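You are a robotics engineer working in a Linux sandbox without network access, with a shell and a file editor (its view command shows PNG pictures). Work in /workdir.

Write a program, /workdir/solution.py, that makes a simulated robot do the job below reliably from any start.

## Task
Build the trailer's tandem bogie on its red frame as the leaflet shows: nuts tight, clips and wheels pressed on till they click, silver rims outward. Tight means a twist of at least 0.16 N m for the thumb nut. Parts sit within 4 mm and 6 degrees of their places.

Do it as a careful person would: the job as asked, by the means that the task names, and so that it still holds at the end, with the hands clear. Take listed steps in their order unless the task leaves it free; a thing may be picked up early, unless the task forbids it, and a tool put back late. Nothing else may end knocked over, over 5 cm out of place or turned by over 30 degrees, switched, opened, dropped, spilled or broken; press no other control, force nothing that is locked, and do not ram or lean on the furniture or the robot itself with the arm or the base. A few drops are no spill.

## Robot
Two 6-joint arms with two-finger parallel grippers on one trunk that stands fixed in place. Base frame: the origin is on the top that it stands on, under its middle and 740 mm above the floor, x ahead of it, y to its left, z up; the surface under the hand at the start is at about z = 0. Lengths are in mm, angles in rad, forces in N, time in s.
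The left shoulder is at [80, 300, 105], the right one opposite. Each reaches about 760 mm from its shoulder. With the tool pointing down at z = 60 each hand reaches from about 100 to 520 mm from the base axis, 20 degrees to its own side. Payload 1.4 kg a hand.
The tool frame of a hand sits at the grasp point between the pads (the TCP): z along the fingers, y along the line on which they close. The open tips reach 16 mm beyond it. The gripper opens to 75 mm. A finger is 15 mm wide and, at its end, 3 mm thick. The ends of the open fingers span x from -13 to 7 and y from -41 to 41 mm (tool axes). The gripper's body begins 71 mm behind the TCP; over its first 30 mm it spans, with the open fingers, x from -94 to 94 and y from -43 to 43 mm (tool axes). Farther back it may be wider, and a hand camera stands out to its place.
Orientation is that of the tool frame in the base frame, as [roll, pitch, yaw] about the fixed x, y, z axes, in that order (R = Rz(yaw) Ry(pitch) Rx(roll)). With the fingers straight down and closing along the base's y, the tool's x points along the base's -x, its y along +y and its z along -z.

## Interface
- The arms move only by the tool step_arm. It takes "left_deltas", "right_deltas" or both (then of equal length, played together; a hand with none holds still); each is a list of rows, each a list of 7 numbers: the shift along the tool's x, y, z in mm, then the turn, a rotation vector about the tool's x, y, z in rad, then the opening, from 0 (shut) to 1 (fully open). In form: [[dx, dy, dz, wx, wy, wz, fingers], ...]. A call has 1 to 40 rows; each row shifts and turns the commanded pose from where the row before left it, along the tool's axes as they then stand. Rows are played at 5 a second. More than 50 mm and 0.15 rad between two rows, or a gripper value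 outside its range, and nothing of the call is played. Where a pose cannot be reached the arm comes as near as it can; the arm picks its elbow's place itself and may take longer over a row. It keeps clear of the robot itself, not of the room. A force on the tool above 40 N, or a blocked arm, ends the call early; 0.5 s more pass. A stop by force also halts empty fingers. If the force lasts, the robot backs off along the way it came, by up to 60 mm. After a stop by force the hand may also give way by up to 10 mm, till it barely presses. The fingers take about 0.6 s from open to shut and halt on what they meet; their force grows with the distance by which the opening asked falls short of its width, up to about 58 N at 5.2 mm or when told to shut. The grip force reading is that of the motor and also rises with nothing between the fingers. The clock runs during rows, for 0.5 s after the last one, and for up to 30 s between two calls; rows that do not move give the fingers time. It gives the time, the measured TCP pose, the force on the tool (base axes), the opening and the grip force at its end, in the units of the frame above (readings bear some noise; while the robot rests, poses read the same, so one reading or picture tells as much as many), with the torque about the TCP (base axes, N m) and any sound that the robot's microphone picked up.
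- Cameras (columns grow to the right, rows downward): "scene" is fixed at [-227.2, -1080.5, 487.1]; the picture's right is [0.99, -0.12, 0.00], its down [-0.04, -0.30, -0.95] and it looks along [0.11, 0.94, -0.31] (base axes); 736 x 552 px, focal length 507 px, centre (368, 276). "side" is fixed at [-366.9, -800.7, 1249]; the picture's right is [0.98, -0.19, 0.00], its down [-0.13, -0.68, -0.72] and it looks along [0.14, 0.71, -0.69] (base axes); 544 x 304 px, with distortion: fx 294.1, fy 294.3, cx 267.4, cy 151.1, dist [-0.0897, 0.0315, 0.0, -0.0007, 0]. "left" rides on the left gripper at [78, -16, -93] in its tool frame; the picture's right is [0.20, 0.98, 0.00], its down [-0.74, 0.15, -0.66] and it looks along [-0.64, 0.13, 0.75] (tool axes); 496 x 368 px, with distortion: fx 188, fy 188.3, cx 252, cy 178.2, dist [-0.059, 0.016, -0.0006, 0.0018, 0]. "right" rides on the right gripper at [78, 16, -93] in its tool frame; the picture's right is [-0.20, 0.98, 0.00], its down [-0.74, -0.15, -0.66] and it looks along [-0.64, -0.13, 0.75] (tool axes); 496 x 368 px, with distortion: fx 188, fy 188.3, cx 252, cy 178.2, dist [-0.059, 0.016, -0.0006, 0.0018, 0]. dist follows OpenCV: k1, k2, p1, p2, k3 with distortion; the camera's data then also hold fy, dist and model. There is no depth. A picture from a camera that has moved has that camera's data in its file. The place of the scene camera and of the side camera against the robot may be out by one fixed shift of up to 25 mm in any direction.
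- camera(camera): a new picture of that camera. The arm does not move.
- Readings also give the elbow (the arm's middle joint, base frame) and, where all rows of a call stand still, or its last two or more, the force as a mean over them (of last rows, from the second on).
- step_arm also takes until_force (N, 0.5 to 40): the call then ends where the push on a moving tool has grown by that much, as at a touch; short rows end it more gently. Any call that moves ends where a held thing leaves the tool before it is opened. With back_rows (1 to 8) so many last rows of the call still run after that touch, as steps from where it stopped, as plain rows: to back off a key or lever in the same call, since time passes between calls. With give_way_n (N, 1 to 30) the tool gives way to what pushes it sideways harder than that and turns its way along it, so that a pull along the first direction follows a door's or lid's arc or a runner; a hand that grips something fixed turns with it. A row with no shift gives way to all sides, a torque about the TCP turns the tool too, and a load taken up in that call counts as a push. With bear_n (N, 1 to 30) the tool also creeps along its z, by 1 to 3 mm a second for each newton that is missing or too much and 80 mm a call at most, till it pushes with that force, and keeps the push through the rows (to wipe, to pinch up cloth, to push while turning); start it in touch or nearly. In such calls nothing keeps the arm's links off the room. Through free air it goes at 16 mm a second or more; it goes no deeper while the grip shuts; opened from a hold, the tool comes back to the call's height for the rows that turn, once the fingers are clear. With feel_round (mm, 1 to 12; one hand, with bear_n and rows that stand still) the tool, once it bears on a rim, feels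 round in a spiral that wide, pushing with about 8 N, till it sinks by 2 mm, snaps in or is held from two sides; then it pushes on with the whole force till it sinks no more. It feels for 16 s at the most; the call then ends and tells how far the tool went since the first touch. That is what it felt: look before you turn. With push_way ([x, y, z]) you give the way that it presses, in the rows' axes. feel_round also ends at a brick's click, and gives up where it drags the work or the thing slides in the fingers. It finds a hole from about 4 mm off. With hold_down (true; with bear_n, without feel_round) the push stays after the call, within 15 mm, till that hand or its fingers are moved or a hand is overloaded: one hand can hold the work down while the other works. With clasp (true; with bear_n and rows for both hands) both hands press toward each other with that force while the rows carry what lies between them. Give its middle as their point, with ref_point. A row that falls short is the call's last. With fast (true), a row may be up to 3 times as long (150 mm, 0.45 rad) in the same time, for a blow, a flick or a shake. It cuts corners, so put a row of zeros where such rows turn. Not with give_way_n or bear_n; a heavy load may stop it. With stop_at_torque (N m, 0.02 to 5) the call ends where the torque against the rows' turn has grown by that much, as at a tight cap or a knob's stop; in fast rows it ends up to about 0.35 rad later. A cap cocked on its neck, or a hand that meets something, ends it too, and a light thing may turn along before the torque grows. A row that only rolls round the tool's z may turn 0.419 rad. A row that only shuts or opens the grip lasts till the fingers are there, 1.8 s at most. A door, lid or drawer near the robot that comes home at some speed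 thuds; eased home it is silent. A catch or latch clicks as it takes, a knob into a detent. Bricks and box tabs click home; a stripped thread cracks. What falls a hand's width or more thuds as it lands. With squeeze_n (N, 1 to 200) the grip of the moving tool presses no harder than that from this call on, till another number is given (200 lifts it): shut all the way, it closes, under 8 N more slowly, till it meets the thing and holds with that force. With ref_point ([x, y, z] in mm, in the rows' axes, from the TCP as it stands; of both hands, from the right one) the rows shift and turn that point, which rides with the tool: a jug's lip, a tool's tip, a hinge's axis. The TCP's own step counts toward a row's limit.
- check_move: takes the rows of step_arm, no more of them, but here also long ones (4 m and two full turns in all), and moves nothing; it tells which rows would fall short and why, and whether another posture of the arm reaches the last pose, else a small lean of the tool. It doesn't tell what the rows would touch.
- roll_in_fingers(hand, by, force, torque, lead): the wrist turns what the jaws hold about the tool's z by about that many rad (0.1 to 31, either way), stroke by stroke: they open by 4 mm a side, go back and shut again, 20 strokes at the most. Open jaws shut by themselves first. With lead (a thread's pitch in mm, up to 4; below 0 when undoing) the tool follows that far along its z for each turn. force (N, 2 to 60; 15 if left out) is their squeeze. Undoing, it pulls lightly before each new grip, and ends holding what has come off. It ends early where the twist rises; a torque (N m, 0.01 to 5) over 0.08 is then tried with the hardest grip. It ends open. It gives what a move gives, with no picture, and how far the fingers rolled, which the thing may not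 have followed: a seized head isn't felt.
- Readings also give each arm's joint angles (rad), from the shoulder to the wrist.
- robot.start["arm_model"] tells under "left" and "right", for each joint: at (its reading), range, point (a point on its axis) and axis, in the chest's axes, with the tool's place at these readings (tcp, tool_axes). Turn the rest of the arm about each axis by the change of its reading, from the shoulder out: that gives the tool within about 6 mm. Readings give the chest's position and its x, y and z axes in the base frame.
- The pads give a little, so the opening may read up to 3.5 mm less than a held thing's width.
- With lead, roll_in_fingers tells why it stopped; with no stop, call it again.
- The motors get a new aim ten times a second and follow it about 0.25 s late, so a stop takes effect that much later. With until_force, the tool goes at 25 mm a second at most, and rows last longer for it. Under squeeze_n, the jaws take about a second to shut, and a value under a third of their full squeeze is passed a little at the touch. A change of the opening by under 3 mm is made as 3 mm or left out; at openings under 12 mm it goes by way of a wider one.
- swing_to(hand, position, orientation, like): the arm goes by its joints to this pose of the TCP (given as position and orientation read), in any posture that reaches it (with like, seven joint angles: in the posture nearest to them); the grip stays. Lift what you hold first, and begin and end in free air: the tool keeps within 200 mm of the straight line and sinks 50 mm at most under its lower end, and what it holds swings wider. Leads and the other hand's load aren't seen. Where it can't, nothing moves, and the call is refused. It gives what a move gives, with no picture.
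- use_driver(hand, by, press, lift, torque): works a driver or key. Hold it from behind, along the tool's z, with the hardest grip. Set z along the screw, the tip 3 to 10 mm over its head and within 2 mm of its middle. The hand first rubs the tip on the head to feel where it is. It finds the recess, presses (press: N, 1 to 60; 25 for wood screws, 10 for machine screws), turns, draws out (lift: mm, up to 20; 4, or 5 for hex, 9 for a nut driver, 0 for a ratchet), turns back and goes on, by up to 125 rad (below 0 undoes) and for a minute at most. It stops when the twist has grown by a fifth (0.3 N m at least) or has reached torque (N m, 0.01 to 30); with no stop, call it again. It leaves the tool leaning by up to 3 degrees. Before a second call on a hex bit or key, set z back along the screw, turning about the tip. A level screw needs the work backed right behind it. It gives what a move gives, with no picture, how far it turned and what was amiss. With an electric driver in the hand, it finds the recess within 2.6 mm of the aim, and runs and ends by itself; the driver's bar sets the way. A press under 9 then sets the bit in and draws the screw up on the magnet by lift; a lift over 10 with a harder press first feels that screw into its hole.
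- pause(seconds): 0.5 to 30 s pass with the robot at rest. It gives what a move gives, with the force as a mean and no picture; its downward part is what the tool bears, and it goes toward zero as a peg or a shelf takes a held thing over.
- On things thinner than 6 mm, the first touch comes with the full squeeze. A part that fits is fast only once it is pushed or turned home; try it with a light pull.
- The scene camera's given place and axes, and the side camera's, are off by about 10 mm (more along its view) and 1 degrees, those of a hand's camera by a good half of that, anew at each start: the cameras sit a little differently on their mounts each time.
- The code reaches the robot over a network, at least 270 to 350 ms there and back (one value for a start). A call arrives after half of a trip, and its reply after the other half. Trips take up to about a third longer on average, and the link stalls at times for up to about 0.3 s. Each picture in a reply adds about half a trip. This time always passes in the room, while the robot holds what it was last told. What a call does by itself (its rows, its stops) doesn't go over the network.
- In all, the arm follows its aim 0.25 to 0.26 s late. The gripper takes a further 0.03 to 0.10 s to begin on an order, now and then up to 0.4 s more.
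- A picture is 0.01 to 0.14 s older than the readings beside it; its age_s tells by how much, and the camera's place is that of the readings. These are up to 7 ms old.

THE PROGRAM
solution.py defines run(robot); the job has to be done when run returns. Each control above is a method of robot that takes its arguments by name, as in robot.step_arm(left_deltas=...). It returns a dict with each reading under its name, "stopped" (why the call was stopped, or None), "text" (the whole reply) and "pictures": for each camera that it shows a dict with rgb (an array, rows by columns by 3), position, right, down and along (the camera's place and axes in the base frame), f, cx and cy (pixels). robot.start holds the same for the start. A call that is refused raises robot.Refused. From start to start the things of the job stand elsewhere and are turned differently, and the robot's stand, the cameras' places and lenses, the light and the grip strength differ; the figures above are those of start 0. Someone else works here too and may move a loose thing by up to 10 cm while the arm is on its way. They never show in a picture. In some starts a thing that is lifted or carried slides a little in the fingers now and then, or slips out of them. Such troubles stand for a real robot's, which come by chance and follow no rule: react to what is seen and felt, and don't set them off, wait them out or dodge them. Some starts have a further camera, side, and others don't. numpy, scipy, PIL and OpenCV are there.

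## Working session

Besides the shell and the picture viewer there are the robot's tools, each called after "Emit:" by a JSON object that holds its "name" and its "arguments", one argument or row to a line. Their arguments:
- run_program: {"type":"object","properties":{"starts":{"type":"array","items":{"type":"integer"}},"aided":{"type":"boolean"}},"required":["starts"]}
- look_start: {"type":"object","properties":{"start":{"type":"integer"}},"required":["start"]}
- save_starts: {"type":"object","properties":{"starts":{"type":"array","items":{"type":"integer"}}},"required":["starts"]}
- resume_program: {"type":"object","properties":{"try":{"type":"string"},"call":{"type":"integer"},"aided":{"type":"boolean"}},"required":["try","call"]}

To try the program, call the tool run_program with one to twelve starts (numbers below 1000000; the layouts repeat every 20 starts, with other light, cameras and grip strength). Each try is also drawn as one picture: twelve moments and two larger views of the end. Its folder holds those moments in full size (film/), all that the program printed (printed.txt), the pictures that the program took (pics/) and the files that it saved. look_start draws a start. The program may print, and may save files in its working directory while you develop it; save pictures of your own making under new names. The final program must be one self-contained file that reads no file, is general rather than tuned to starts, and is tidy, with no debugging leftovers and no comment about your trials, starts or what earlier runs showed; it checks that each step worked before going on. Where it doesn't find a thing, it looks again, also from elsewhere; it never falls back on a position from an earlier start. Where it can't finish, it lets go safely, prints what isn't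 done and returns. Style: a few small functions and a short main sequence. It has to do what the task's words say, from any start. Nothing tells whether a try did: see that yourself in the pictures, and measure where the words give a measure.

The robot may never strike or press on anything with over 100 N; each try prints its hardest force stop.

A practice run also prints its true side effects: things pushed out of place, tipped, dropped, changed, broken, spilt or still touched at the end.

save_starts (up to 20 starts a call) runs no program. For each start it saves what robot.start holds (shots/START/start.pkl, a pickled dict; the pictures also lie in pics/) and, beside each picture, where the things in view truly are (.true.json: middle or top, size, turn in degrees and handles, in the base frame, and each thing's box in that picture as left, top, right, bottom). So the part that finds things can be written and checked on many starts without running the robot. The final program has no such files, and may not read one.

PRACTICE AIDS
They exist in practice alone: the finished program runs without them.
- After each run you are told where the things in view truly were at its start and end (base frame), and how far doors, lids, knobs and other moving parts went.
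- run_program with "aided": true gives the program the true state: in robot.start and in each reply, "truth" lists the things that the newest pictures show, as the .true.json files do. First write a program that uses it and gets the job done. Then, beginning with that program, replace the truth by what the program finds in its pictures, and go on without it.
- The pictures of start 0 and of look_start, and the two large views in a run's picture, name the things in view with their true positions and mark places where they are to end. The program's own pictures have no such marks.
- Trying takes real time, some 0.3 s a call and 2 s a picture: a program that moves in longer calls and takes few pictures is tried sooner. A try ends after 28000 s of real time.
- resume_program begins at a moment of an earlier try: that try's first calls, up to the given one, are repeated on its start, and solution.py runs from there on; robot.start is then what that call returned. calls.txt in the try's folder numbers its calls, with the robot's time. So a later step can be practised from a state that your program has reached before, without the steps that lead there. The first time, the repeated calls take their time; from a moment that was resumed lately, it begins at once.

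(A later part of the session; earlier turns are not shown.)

```bash
cd /workdir; md5sum solution.py src_049/solution_final.txt; wc -l src/*.py
```

```text
d17101e0f86d61180761abb064c32b74  solution.py
d17101e0f86d61180761abb064c32b74  src_049/solution_final.txt
   163 src/a_geometry.py
   231 src/b_shapes.py
   226 src/c_vision.py
   117 src/d_calibration.py
   214 src/e_finding.py
    81 src/f_heights.py
   218 src/g_motion.py
   175 src/h_bench.py
   295 src/i_planning.py
   602 src/j_steps.py
  2322 total
```

```bash
cd /workdir; cat src/j_steps.py
```

```text
# ---------------------------------------------------------------- looking, picking, mounting

def look_round(bench, arm, point, radius, sides):
    """Pictures of a place from about these sides."""
    bench.use(arm)
    views = []
    for side in sides:
        tool = viewpoint(bench, arm, point, radius, unit(Z + side), views)
        with shunning(bench, arm, tool):
            arm.travel(bench.room(), tool, None if arm.part else WIDEST)
        views.append(arm.look())
    return views


@contextmanager
def shunning(bench, arm, tool):
    """Keeps the arm away, from now on, from a pose at which a step goes wrong."""
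    try:
        yield
    except Trouble:
        bench.shunned.append((arm, tool))
        raise


def lose(bench, part):
    """Gives up what was known of a part's place."""
    bench.parts.remove(part)
    bench.last_seen = place(part.pose) * [1, 1, 0] if part.quality >= SURE else None
    for arm in bench.arms:
        arm.part = None if arm.part is part else arm.part
    raise Trouble(f"the {part.kind.name} isn't where it was")


def dismiss(bench, part):
    """Takes what looked like a part for something else."""
    bench.mistaken.append((WASHER.shape, part.pose))
    lose(bench, part)


def search(bench, kind):
    """Looks for a missing part: round where it was last seen, or else over the whole table."""
    point, bench.last_seen = bench.last_seen, None
    if point is not None:
        views = look_round(bench, bench.nearest_arm(point), point, 140, (.5 * Y, -.5 * Y, -.5 * X, .5 * X))
    else:
        views, bench.standard = [], max(bench.standard - .025, .42)
        for arm in bench.arms:
            bench.use(arm)
            for q in mirrored(arm, shaken(4)):
                with suppress(Trouble):
                    arm.travel(bench.room(), arm.tool(q), 0)
                views.append(arm.look())
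    bench.search(kind, views, True)
    bench.forget([(kind.shape, part.pose) for part in bench.loose(kind)])
    log("searched", kind.name, [(show(part.pose), round(part.quality, 2)) for part in bench.loose(kind)])  #D
    if point is None and not bench.loose(kind):
        bench.mistaken = []


def inspect(bench, arm, part):
    """Takes a part's pose from close by."""
    kind, point = part.kind, place(part.pose)
    side = unit(part.pose[:3, 2 if kind is WHEEL else 0] * [1, 1, 0] + .01 * Y) * (1.3 if kind is WHEEL else .8)
    inward = np.cross(Z, side) * np.sign(np.cross(side, Z) @ point)
    sides = (side, -side, inward) if kind.shape.radius < 20 else (side, -side)
    views, screens = look_round(bench, arm, point, kind.shape.radius, sides), bench.near(point, part)
    found = refit(part, views, screens)
    log("inspect", kind.name, arm.side, show(found.pose), round(found.quality, 2), place(found.pose) - point)  #D
    at_seat = bench.seat_under(found) is not None
    as_expected = part.quality >= SURE and length(place(found.pose) - point) < 8
    least = SURE if kind is WASHER else .3 if as_expected else .42 if at_seat or kind is WHEEL else bench.standard
    if not distinct([found], [] if at_seat else bench.things(part), least):
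        dismiss(bench, part)
    part.pose = turned_to(kind, found.pose, part.pose[:3, 2])
    if kind is WHEEL:
        turn_silver_up(part, views, screens)
        if part.silver < .4:
            turn_silver_up(part, look_round(bench, arm, point, 90, (3 * side, -3 * side)), screens)
    part.quality = max(part.quality, found.quality)
    part.seen_by.append(arm)


def pick(bench, arm, part, tool, grasp):
    """Grips a loose part."""
    kind, grip, screens = part.kind, inv(part.pose) @ tool, bench.near(place(part.pose), part)
    hover = shift(max(apply(part.pose, kind.shape.corners)[:, 2].max() + 28 - tool[2, 3], 25) * Z) @ tool
    arm.travel(bench.room(), hover, grasp.width + CLEARANCE)
    arm.settle(hover, 2)
    for view in views_of(place(part.pose), [arm.look()], screens, 1):
        doubt = doubts((1.5, 1.5, .6), (.5, .5, .1 if kind.round and abs(part.pose[2, 2]) > .9 else 2))
        T, quality = presence(kind.shape, part.pose, [view], screens, doubt)
        log("hover", kind.name, round(quality, 2), difference(T, part.pose)[:3], difference(T, part.pose)[3:] / DEG, show(tool))  #D
        if quality > .3:
            part.pose, tool = T, T @ grip
        elif not part.tries:
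            part.tries = 1
            raise Trouble(f"the {kind.name} has moved")
    left = arm.creep(tool, -Z, 7)
    if left > kind.play[0]:
        raise Trouble("the fingers met something")
    arm.settle(shift(max(left, 0) * Z) @ tool, 1.2, 3)
    planned = inv(grip @ shift(PAD) @ turn(X, -grasp.slant) @ shift(-PAD))
    held = nudge(planned, difference(inv(arm.pose) @ part.pose, inv(grip)) * [1, 0, 1, 0, 1, 0])
    arm.grip(0)
    log("gripped", round(left, 1), arm.opening, difference(held, planned)[:3])  #D
    if not grasp.width - (9 if grasp.slant else 4) < arm.opening < grasp.width + 1.5:
        if kind is AXLE and grasp.width < arm.opening < 15:
            part.pose, part.seen_by = part.pose @ turn(Z, 30 * DEG), [arm]
        arm.grip(grasp.width + CLEARANCE)
        raise Trouble(f"the grip on the {kind.name} is wrong")
    arm.part, arm.held, arm.taken, arm.grasp = part, held, held, grasp
    part.tries, part.quality = 0, 1
    bench.homes.append((kind, part.pose))


def ease_off(bench, arm):
    """Draws a nut, clip or wheel that was gripped on its seat off gently; one that holds on stays there."""
    part, kind, seat = arm.part, arm.part.kind, bench.seat_under(arm.part)
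    if kind in FASTENINGS and seat is not None:
        out = unit(entry(kind, bench.frame @ kind.seats[seat]))
        if not arm.draws(arm.pose, out, 36 if kind is WHEEL else 7):
            bench.put(let_go(bench, arm), seat, kind is not NUT)
            suspect_next(bench)
            raise Trouble(f"the {kind.name} holds")


def fetch(bench, kind):
    """Picks up the next part of a kind; returns the arm that holds it."""
    while bench.loose(kind):
        part, arm, tool, grasp = choose_pick(bench, kind)
        if tool is None:
            part.tries += 1
            if part.tries > 2:
                dismiss(bench, part)
        elif arm in part.seen_by:
            bench.use(arm)
            part.seen_by = []
            with shunning(bench, arm, tool):
                pick(bench, arm, part, tool, grasp)
            ease_off(bench, arm)
            return arm
        inspect(bench, arm, part)
    raise Trouble(f"no {kind.name} is to be seen")


def seek_frame(bench, arm):
    """Takes the frame's pose anew, from several sides."""
    views = look_round(bench, arm, place(bench.frame), 170, (.5 * Y, -.5 * Y, -.5 * X))
    bogie, rough = bench.bogie(), find_frame(views)
    starts = [bench.frame, rough if rough[:3, 0] @ bench.frame[:3, 0] > 0 else rough @ turn(Z, np.pi)]
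    starts += [climb(bogie, T, views, doubts((8, 8, 2), (2, 2, 4))) for T in starts]
    sightings, doubt = [(bogie, view) for view in views], doubts((9, 9, .5), (.2, .2, 4))
    T, share, _ = fullest(refine(sightings, T, doubt, flattened(T), (7, 5, 4, 3, 2, 2), load_of(arm)) for T in starts)
    log("sought", round(share, 2), difference(T, bench.frame)[:3], difference(T, bench.frame)[3:] / DEG)  #D
    if share > .35:
        bench.frame_sought = bench.step
        if length(difference(T, bench.frame) / doubts((4, 4, 20), (20, 20, 1.5))) > 1:
            bench.move_frame(flattened(T))


def load_of(arm):
    return [(arm.part.kind.shape, arm.pose @ arm.held)] if arm.part else []


def locate_frame(bench, arm, view):
    """The frame's pose as this picture has it; where that is in doubt, the frame is sought anew."""
    sightings, doubt = [(bench.bogie(), view)], doubts((3, 3, 1.2), (.3, .3, 1.5))
    screens = load_of(arm) + [(p.kind.shape, p.pose) for p in bench.parts if not p.checked and p is not arm.part
                              and length(place(p.pose) - place(bench.frame)) < 230]
    T, share, _ = refine(sightings, bench.frame, doubt, None, (6, 4, 3, 2), screens)
    if share < .62:
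        starts = [T, *nudge(bench.frame, box((-6, 0, 6), (-6, 0, 6)) @ np.eye(6)[:2])]
        T, share = best_fit(sightings, starts, doubt, bench.frame, screens, .006)
    move = difference(T, bench.frame) * [1, 1, 0, 0, 0, 1]
    log("frame", round(share, 2), difference(T, bench.frame)[:3], difference(T, bench.frame)[3:] / DEG)  #D
    if share < .43 + .17 * ramp(length(move / doubts(1, .5)), 4, 8) and bench.step > bench.frame_sought + 1:
        seek_frame(bench, arm)
        raise Trouble("the frame may have moved")
    bench.move_frame(nudge(bench.frame, move * .7 * ramp(share, .5, .65)))
    return T if share > .4 else bench.frame


def reach_in(bench, arm, grip, opening, play=4):
    """Lowers the hand to a tool pose that is given from the frame; returns the frame's pose as the hand sees it."""
    bench.use(arm)
    over = shift(max(88 - grip[2, 3], 24) * Z)
    with shunning(bench, arm, bench.frame @ grip):
        arm.travel(bench.room(), over @ bench.frame @ grip, opening)
        frame = locate_frame(bench, arm, arm.look())
        arm.settle(over @ frame @ grip)
        if arm.creep(frame @ grip, -Z, 5) > play:
            raise Trouble("the fingers met something")
    return frame


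def make_room(bench):
    """Drags the bare frame a little way, if the wheels would have no room where it stands."""
    site = choose_site(bench)
    if site is not None:
        arm, grip = choose_hold(bench, site)
        reach_in(bench, arm, grip, 28)
        arm.grip(0)
        grip = inv(bench.frame) @ arm.pose
        arm.creep(site @ grip, unit(place(site @ grip) - place(arm.pose)), 8)
        arm.relax()
        bench.move_frame(flattened(arm.pose @ inv(grip)))
        log("dragged", arm.opening, arm.force, difference(bench.frame, site) / doubts(1, 1))  #D
        arm.grip(28)
        seek_frame(bench, arm)


def measure_load(arm, view):
    """Takes from a picture how the part sits in the fingers; a small one's distance counts in full once it has slid."""
    shape, own, near = arm.part.kind.shape, copy(view), np.arange(-6, 7, 3)
    own.pose = arm.mount
    swing, toll = .6 if shape is AXLE.shape else 3, .012 if shape is WHEEL.shape else .02
    starts = [climb(shape, arm.held, [own], doubts((3, .2, 2), (.1, 2.3 * swing, .1)))]
    starts += list(shift(box(near, [0], near)) @ arm.held)
    T, _ = best_fit([(shape, own)], starts, doubts((3, .3, 3), (.5, swing, .5)), arm.held, toll=toll)
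    log("load", round(_, 2), difference(T, arm.held)[:3], difference(T, arm.held)[3:] / DEG, arm.opening)  #D
    slide, sight = place(T) - place(arm.taken), unit(place(T) - place(arm.mount))
    trust = max(ramp(shape.radius, 0, 45), ramp(length(np.cross(slide, sight)), 1.5, 3))
    arm.held = shift((trust - 1) * (slide @ sight) * sight) @ T


def check_load(bench, arm, gone=False):
    """Notices when the part has left the fingers."""
    if arm.part and (gone or arm.opening < 4):
        arm.part.pose = arm.pose @ arm.held
        lose(bench, arm.part)


def let_go(bench, arm):
    part, arm.part = arm.part, None
    arm.relax()
    part.pose = arm.pose @ arm.held
    arm.grip(arm.grasp.width + CLEARANCE)
    return part


def lay_down(bench, arm):
    """Lets go just above the table, where the part comes to rest."""
    part = let_go(bench, arm)
    part.pose = levelled(part.kind, part.pose)
    arm.rise(bench.room())


def set_down(bench, arm, tool):
    """Lays the held part on the table, to be gripped anew."""
    kind, hover = arm.part.kind, shift(25 * Z) @ tool
    arm.travel(bench.room(), hover)
    check_load(bench, arm)
    measure_load(arm, arm.look())
    arm.settle(hover, 2)
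    fingers = apply(tool, finger_points(arm.grasp.width + CLEARANCE))
    lowest = min(bottom(kind.shape, tool @ arm.held), fingers[:, 2].min())
    arm.creep(shift(-(lowest + 1) * Z) @ tool, -Z, 4)
    lay_down(bench, arm)


def lies_flat(part):
    return part.kind is WHEEL and abs(part.pose[2, 2]) > .75


def stand_up(bench, wheel):
    """Stands a flat wheel on its tread. It is too wide to be gripped, but wedges between the open fingers."""
    arm, tool, tipping = choose_tipping(bench, wheel)
    bench.use(arm)
    wheel.seen_by = []
    with shunning(bench, arm, tool):
        arm.travel(bench.room(), shift(35 * Z) @ tool, WIDEST)
        arm.settle(shift(35 * Z) @ tool, 1.5)
        if arm.creep(tool, -Z, 7) > 5:
            raise Trouble("the fingers met something")
        arm.settle(tool, 1.2, 3)
        arm.creep(tool @ shift(13 * X), tool[:3, 0], 3)
        arm.grip(0, 12)
        log("wedged", arm.opening)  #D
        arm.part, arm.held, arm.grasp = wheel, inv(tool @ shift(9 * X)) @ wheel.pose, Grip(WIDEST, False, 0)
        arm.taken, wheel.bound = arm.held, bench.free_seats(WHEEL)[0]
        arm.travel(bench.room(), tipping[0])
        check_load(bench, arm)
    arm.follow(arm.solved(tipping[1:]))
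    lay_down(bench, arm)


def line_up(bench, arm, goal, away):
    """Holds the part off its goal on the frame, by pictures of both; returns the tool pose for the goal."""
    tool = bench.frame @ goal @ inv(arm.held)
    for _ in range(3):
        arm.settle(shift(away) @ tool, 1.5)
        check_load(bench, arm)
        view = arm.look()
        measure_load(arm, view)
        tool, before = locate_frame(bench, arm, view) @ goal @ inv(arm.held), tool
        if length(place(tool) - place(before)) < 4:
            break
    return tool


# Rounds of offsets at which a part feels for its seat: the real part counts the first way, the imaginary the second.
FEELS = dict.fromkeys(KINDS, [(0, 2.2, -2.2), (0, 4.4, -4.4, 2j, -2j),
                              (0, 3 + 2j, 3 - 2j, -3 + 2j, -3 - 2j, 6.6, -6.6)])
FEELS[CLIP] = [(0, 1 + 1.3j, 1 - 1.3j), (0, 2, 2.6j, -2.6j), (0, 2 + 2j, 2 - 2j, -2, 4j, -4j)]
FEELS[AXLE] = [(0, 2j, -2j), (0, 2, -2, 2 + 2j, 2 - 2j), (0, -2 + 2j, -2 - 2j, 4, -4)]


def feeling_ways(bench, arm, goal):
    """The two nudges by which the held part feels for its seat: along the line of sight, and across it.

    But a clip, which must keep its place along the axle, goes inward, and an axle turns by degrees."""
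    kind, pose = arm.part.kind, bench.frame @ goal
    out, sight = unit(entry(kind, pose)), place(pose) - place(pose @ inv(arm.held) @ arm.mount)
    along = {CLIP: -goal[0, 3] * bench.frame[:3, 0], AXLE: pose[:3, 2], WHEEL: -sight}.get(kind, sight)
    across = unit(np.cross(along, out))
    return np.r_[0 * Z, DEG * Z] if kind is AXLE else np.r_[np.cross(out, across), 0 * Z], np.r_[across, 0 * Z]


def lead_in(bench, arm, seat, tool):
    """Brings the held part on to its seat as far as it goes without force, feeling for the way if need be."""
    kind, goal = arm.part.kind, inv(bench.frame) @ tool @ arm.held
    raised = length(place(goal) - place(kind.seats[seat]))
    out, reach = unit(entry(kind, bench.frame @ goal)), kind.entry - raised
    arm.travel(bench.room(), shift(out * reach) @ tool)
    axle = bare_axle(bench, seat) if kind is CLIP else None
    if axle and not sits(bench, axle, axle.pose, arm.look(), 0):
        check_seated(bench, axle, 0)
        arm.travel(bench.room(), shift(out * reach) @ tool)
    for offsets in FEELS[kind]:
        tool, back = line_up(bench, arm, goal, out * reach), reach
        first, second = feeling_ways(bench, arm, goal)
        for offset in offsets:
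            aimed = nudge(tool @ arm.held, offset.real * first + offset.imag * second) @ inv(arm.held)
            arm.settle(shift(out * back) @ aimed)
            left = arm.creep(aimed, -out, 3)
            if kind is AXLE and left > kind.play[1]:
                log("stuck", round(left, 1)); arm.look()  #D
                arm.press(-12 * Z, PAD)
                left = arm.creep(aimed, -out, 3)
            log("led in", kind.name, seat, offset, round(left + raised, 1), difference(arm.pose, aimed)[:3], arm.force, show(tool))  #D
            if left + raised < kind.play[1]:
                return
            arm.relax()
            back = min(left + 6, reach)
            if not arm.draws(aimed, out, back):
                log("caught")  #D
                return
        arm.creep(shift(out * reach) @ tool, out, 6)
    arm.grasp = arm.grasp._replace(mounts=False)
    raise Trouble(f"the {kind.name} doesn't go on")


def deliver(bench, arm):
    """Takes the held part to its seat, or to a stop on the way."""
    seat, tool = choose_drop(bench, arm)
    with shunning(bench, arm, tool):
        if seat is None:
            return set_down(bench, arm, tool)
        arm.sounds = ""
        lead_in(bench, arm, seat, tool)
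    bench.put(let_go(bench, arm), seat, "snap" in arm.sounds)


# ---------------------------------------------------------------- fastening and checking

def meets_twist(arm, path, torque):
    """Turns the hand along a path; returns whether a twist of that much stopped it."""
    try:
        arm.follow(path, stop_at_torque=torque)
    except Trouble as trouble:
        if "torque" not in str(trouble):
            raise
        return True
    return False


def screw(bench, nut):
    """Turns a nut down its stud, stroke by stroke, and at last slowly with a hard grip; returns whether it is tight.

    A nut that turns without end is upside down."""
    arm, tools = choose_stroke(bench, nut)
    grips, down, wide = inv(bench.frame) @ shift(2 * Z) @ tools, False, NUT.widths[0] + CLEARANCE
    for stroke in range(8 * 48 // len(tools) + 2):
        if stroke % 4 == 0:
            tools = reach_in(bench, arm, grips[0], wide) @ grips
        path = arm.solved(tools)
        arm.settle(tools[0], 1.2, 3)
        arm.grip(0, 200 if down else 20)
        if arm.opening < 18:
            arm.grip(wide)
            return False
        slowly = np.linspace(path[:-1], path[1:], 4, axis=1)[:6, 1:].reshape(-1, 6)
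        opening, start = arm.opening, arm.pose  #D
        stopped = meets_twist(arm, slowly, .3) if down else meets_twist(arm, path[1:], .15)
        log("stroke", down, stopped, round(length(untwist(inv(start) @ arm.pose)[3:]) / DEG), opening, arm.opening, arm.torque, arm.force, difference(arm.pose @ shift(PAD), start @ shift(PAD))[:3])  #D
        arm.relax()
        arm.grip(wide)
        if down and stopped:
            return True
        down = stopped
        arm.follow(path[length(path - arm.q).argmin()::-1])
    nut.seat, nut.pose = None, nut.pose @ FLIP
    return False


def press(bench, clip):
    """Presses a clip home with the shut fingertips, harder and harder; returns whether it clicked.

    One that doesn't click sits off its place, and has to be put on anew."""
    arm, grip = choose_press(bench, clip)
    arm.sounds = ""
    tool = reach_in(bench, arm, shift(-5 * Z) @ grip, 0, 10) @ shift(-5 * Z) @ grip
    for force in (22, 28, 33, 37, 44):
        if "snap" not in arm.sounds and length(difference(arm.pose @ shift(TIP), tool @ shift(TIP))[:3]) < 8:
            log("press", force, difference(arm.pose @ shift(TIP), tool @ shift(TIP))[:3], arm.force)  #D
            with suppress(Trouble):
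                arm.press(-force * Z, TIP)
    log("pressed", difference(arm.pose @ shift(TIP), tool @ shift(TIP))[:3], arm.sounds)  #D
    if "snap" in arm.sounds:
        bench.suspects = []
    else:
        clip.seat = None
    return "snap" in arm.sounds


def pinch(bench, wheel):
    """Presses a wheel home between the fingers, against the spring; returns whether it clicked.

    One that fails twice may be the wrong way round, and has to come off."""
    arm, grip = choose_pinch(bench, wheel)
    arm.sounds = ""
    reach_in(bench, arm, grip, WIDEST)
    for squeeze in (25, 25, 35, 35, 45, 45, 200, 200):
        if "snap" not in arm.sounds:
            arm.grip(0, squeeze)
            log("pinched", squeeze, arm.opening, arm.sounds)  #D
    arm.grip(WIDEST)
    if "snap" not in arm.sounds and wheel.tries > 1:
        wheel.seat, wheel.silver, wheel.tries = None, 0, 0
    return "snap" in arm.sounds


FASTENINGS = {NUT: screw, CLIP: press, WHEEL: pinch}


def sits(bench, part, seat, view, slack):
    """Whether a picture shows a part within some slack of its seat, rather than farther out or elsewhere."""
    kind, screens = part.kind, bench.near(place(seat), part)
    poses = shift(np.outer([*range(0, slack + 1, 3), slack + 6], unit(entry(kind, seat)))) @ seat
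    *within, (_, beyond) = fits = [presence(kind.shape, T, [view], screens, doubts(1.5, 1.5)) for T in poses]
    log("SEATED", kind.name, part.seat, *[(round(float(q), 2), difference(T, seat)[:3].round().tolist()) for T, q in fits])  #D
    least = max(.48 if kind in (WASHER, CLIP) else .34, beyond - .06)
    return any(quality > least and length(difference(T, expected) / doubts((5, 5, 3.5), 6)) < 1
               for (T, quality), expected in zip(within, poses))


def check_seated(bench, part, slack):
    """Looks whether a part sits on its seat, in doubt from two more sides; if not, it is loose."""
    arm, kind = bench.busy, part.kind
    arm.rise(bench.room())
    for side in (None, .7 * bench.frame[:3, 0], -.7 * bench.frame[:3, 0]):
        view = arm.look() if side is None else look_round(bench, arm, place(part.pose), kind.shape.radius, [side])[0]
        if sits(bench, part, locate_frame(bench, arm, view) @ kind.seats[part.seat], view, slack):
            return
    if not part.fast:
        part.seat, part.checked = None, False
        raise Trouble(f"the {kind.name} isn't on its seat")


def bare_axle(bench, seat):
    """The axle under a clip's seat, unless its other clip holds it already."""
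    held = any(part.kind is CLIP and part.fast and part.seat % 2 == seat % 2 for part in bench.parts)
    return None if held else next(part for part in bench.parts if part.kind is AXLE and part.seat == seat % 2)


def secure(bench, part):
    """Fastens a part that has been put on, if need be, and checks it."""
    fasten = FASTENINGS.get(part.kind)
    if fasten and not part.fast and part.tries < 4:
        if part.tries:
            check_seated(bench, part, 6)
        part.tries += 1
        part.fast = fasten(bench, part)
        if not part.fast:
            raise Trouble(f"the {part.kind.name} isn't fast")
    check_seated(bench, part, 0)
    part.checked = True


# ---------------------------------------------------------------- the job

def advance(bench, kind):
    """Takes the next step with the parts of a kind."""
    if bench.busy and bench.busy.part:
        return deliver(bench, bench.busy)
    for part in sorted(bench.parts, key=lambda part: KINDS.index(part.kind)):
        if part.seat is not None and not part.checked:
            return secure(bench, part)
    if bench.last_seen is not None or not bench.loose(kind):
        search(bench, kind)
    for wheel in filter(lies_flat, bench.loose(kind)):
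        if wheel.tries < 6:
            if not wheel.seen_by:
                return inspect(bench, bench.nearest_arm(place(wheel.pose)), wheel)
            wheel.tries += 1
            return stand_up(bench, wheel)
    deliver(bench, fetch(bench, kind))


def recover(bench, arm, trouble):
    """Takes the strain off an arm after a step has gone wrong, and lifts it clear."""
    with suppress(Trouble):
        arm.relax()
        check_load(bench, arm, "left the tool" in str(trouble))
    with suppress(Trouble):
        if not arm.part and arm.fingers < arm.opening - 2:
            arm.grip(arm.opening + CLEARANCE)
        arm.rise(bench.room())


def suspect_next(bench):
    """Has the next of the clips that may have popped pressed home again."""
    if bench.suspects:
        clip = bench.suspects.pop(0)
        clip.fast, clip.checked, clip.tries = False, False, 1
        log("POPPED", clip.seat)  #D


def heed_pop(bench, arm, clips):
    """After a pop, the clips are suspect, the nearest to the hand first."""
    point, arm.popped = arm.popped, None
    if point is not None:
        bench.suspects = sorted(clips, key=lambda clip: length(place(clip.pose) - point))
        suspect_next(bench)


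def attempt(bench, step, *arguments):
    """Takes a step; returns whether it worked."""
    bench.step += 1
    clips = [part for part in bench.parts if part.kind is CLIP and part.fast]
    checkpoint(bench, (bench.unfinished() or [WHEEL])[0])  #D
    try:
        step(bench, *arguments)
        return True
    except Exception as trouble:
        log("TROUBLE", trouble, *([] if isinstance(trouble, Trouble) else ["CRASH", traceback.format_exc()]))  #D
        print(f"Step {bench.step} didn't work: {trouble}")
        if isinstance(trouble, NoRoom):
            bench.trim()
        if bench.busy:
            recover(bench, bench.busy, trouble)
        troubled()  #D
        return False
    finally:
        for arm in bench.arms:
            heed_pop(bench, arm, clips)


def insist(bench, step, times):
    """Takes a step till it works, some times at most; returns whether it did."""
    return any(attempt(bench, step) for _ in range(times))


def check_rims(bench):
    """Looks at the wheels from both sides of the bogie; one that shows its dark side doesn't count as done."""
    for wheels in WHEEL.seats.reshape(2, 2, 4, 4):
        T = bench.frame @ wheels.mean(0)
        view = look_round(bench, bench.nearest_arm(place(T)), place(T), 130, [3 * T[:3, 2]])[0]
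        for part in bench.parts:
            if part.kind is WHEEL and part.checked and part.pose[:3, 2] @ T[:3, 2] > 0:
                log("rim", part.seat, round(shine(part.pose, view, []), 2))  #D
                part.fast = part.fast and shine(part.pose, view, []) > -.2


def withdraw(bench):
    """Lays down what is still held, and parks the arms."""
    arm = bench.busy
    if arm and arm.part:
        arm.grasp = arm.grasp._replace(mounts=False)
        deliver(bench, arm)
    bench.use(None)


def build(bench):
    insist(bench, make_room, 3)
    while bench.unfinished() and bench.step < 130:
        attempt(bench, advance, bench.unfinished()[0])
    attempt(bench, check_rims)
    insist(bench, withdraw, 5)


def report(bench):
    undone = bench.unfinished() + [part.kind for part in bench.parts if part.kind in FASTENINGS and not part.fast]
    names = [kind.name + "s" for kind in KINDS if kind in undone]
    print("Not done: " + ", ".join(names) if names else "The bogie is built.")


def run(robot):
    bench = Bench(robot)
    if insist(bench, Bench.look_over, 3):
        build(bench)
    report(bench)
```

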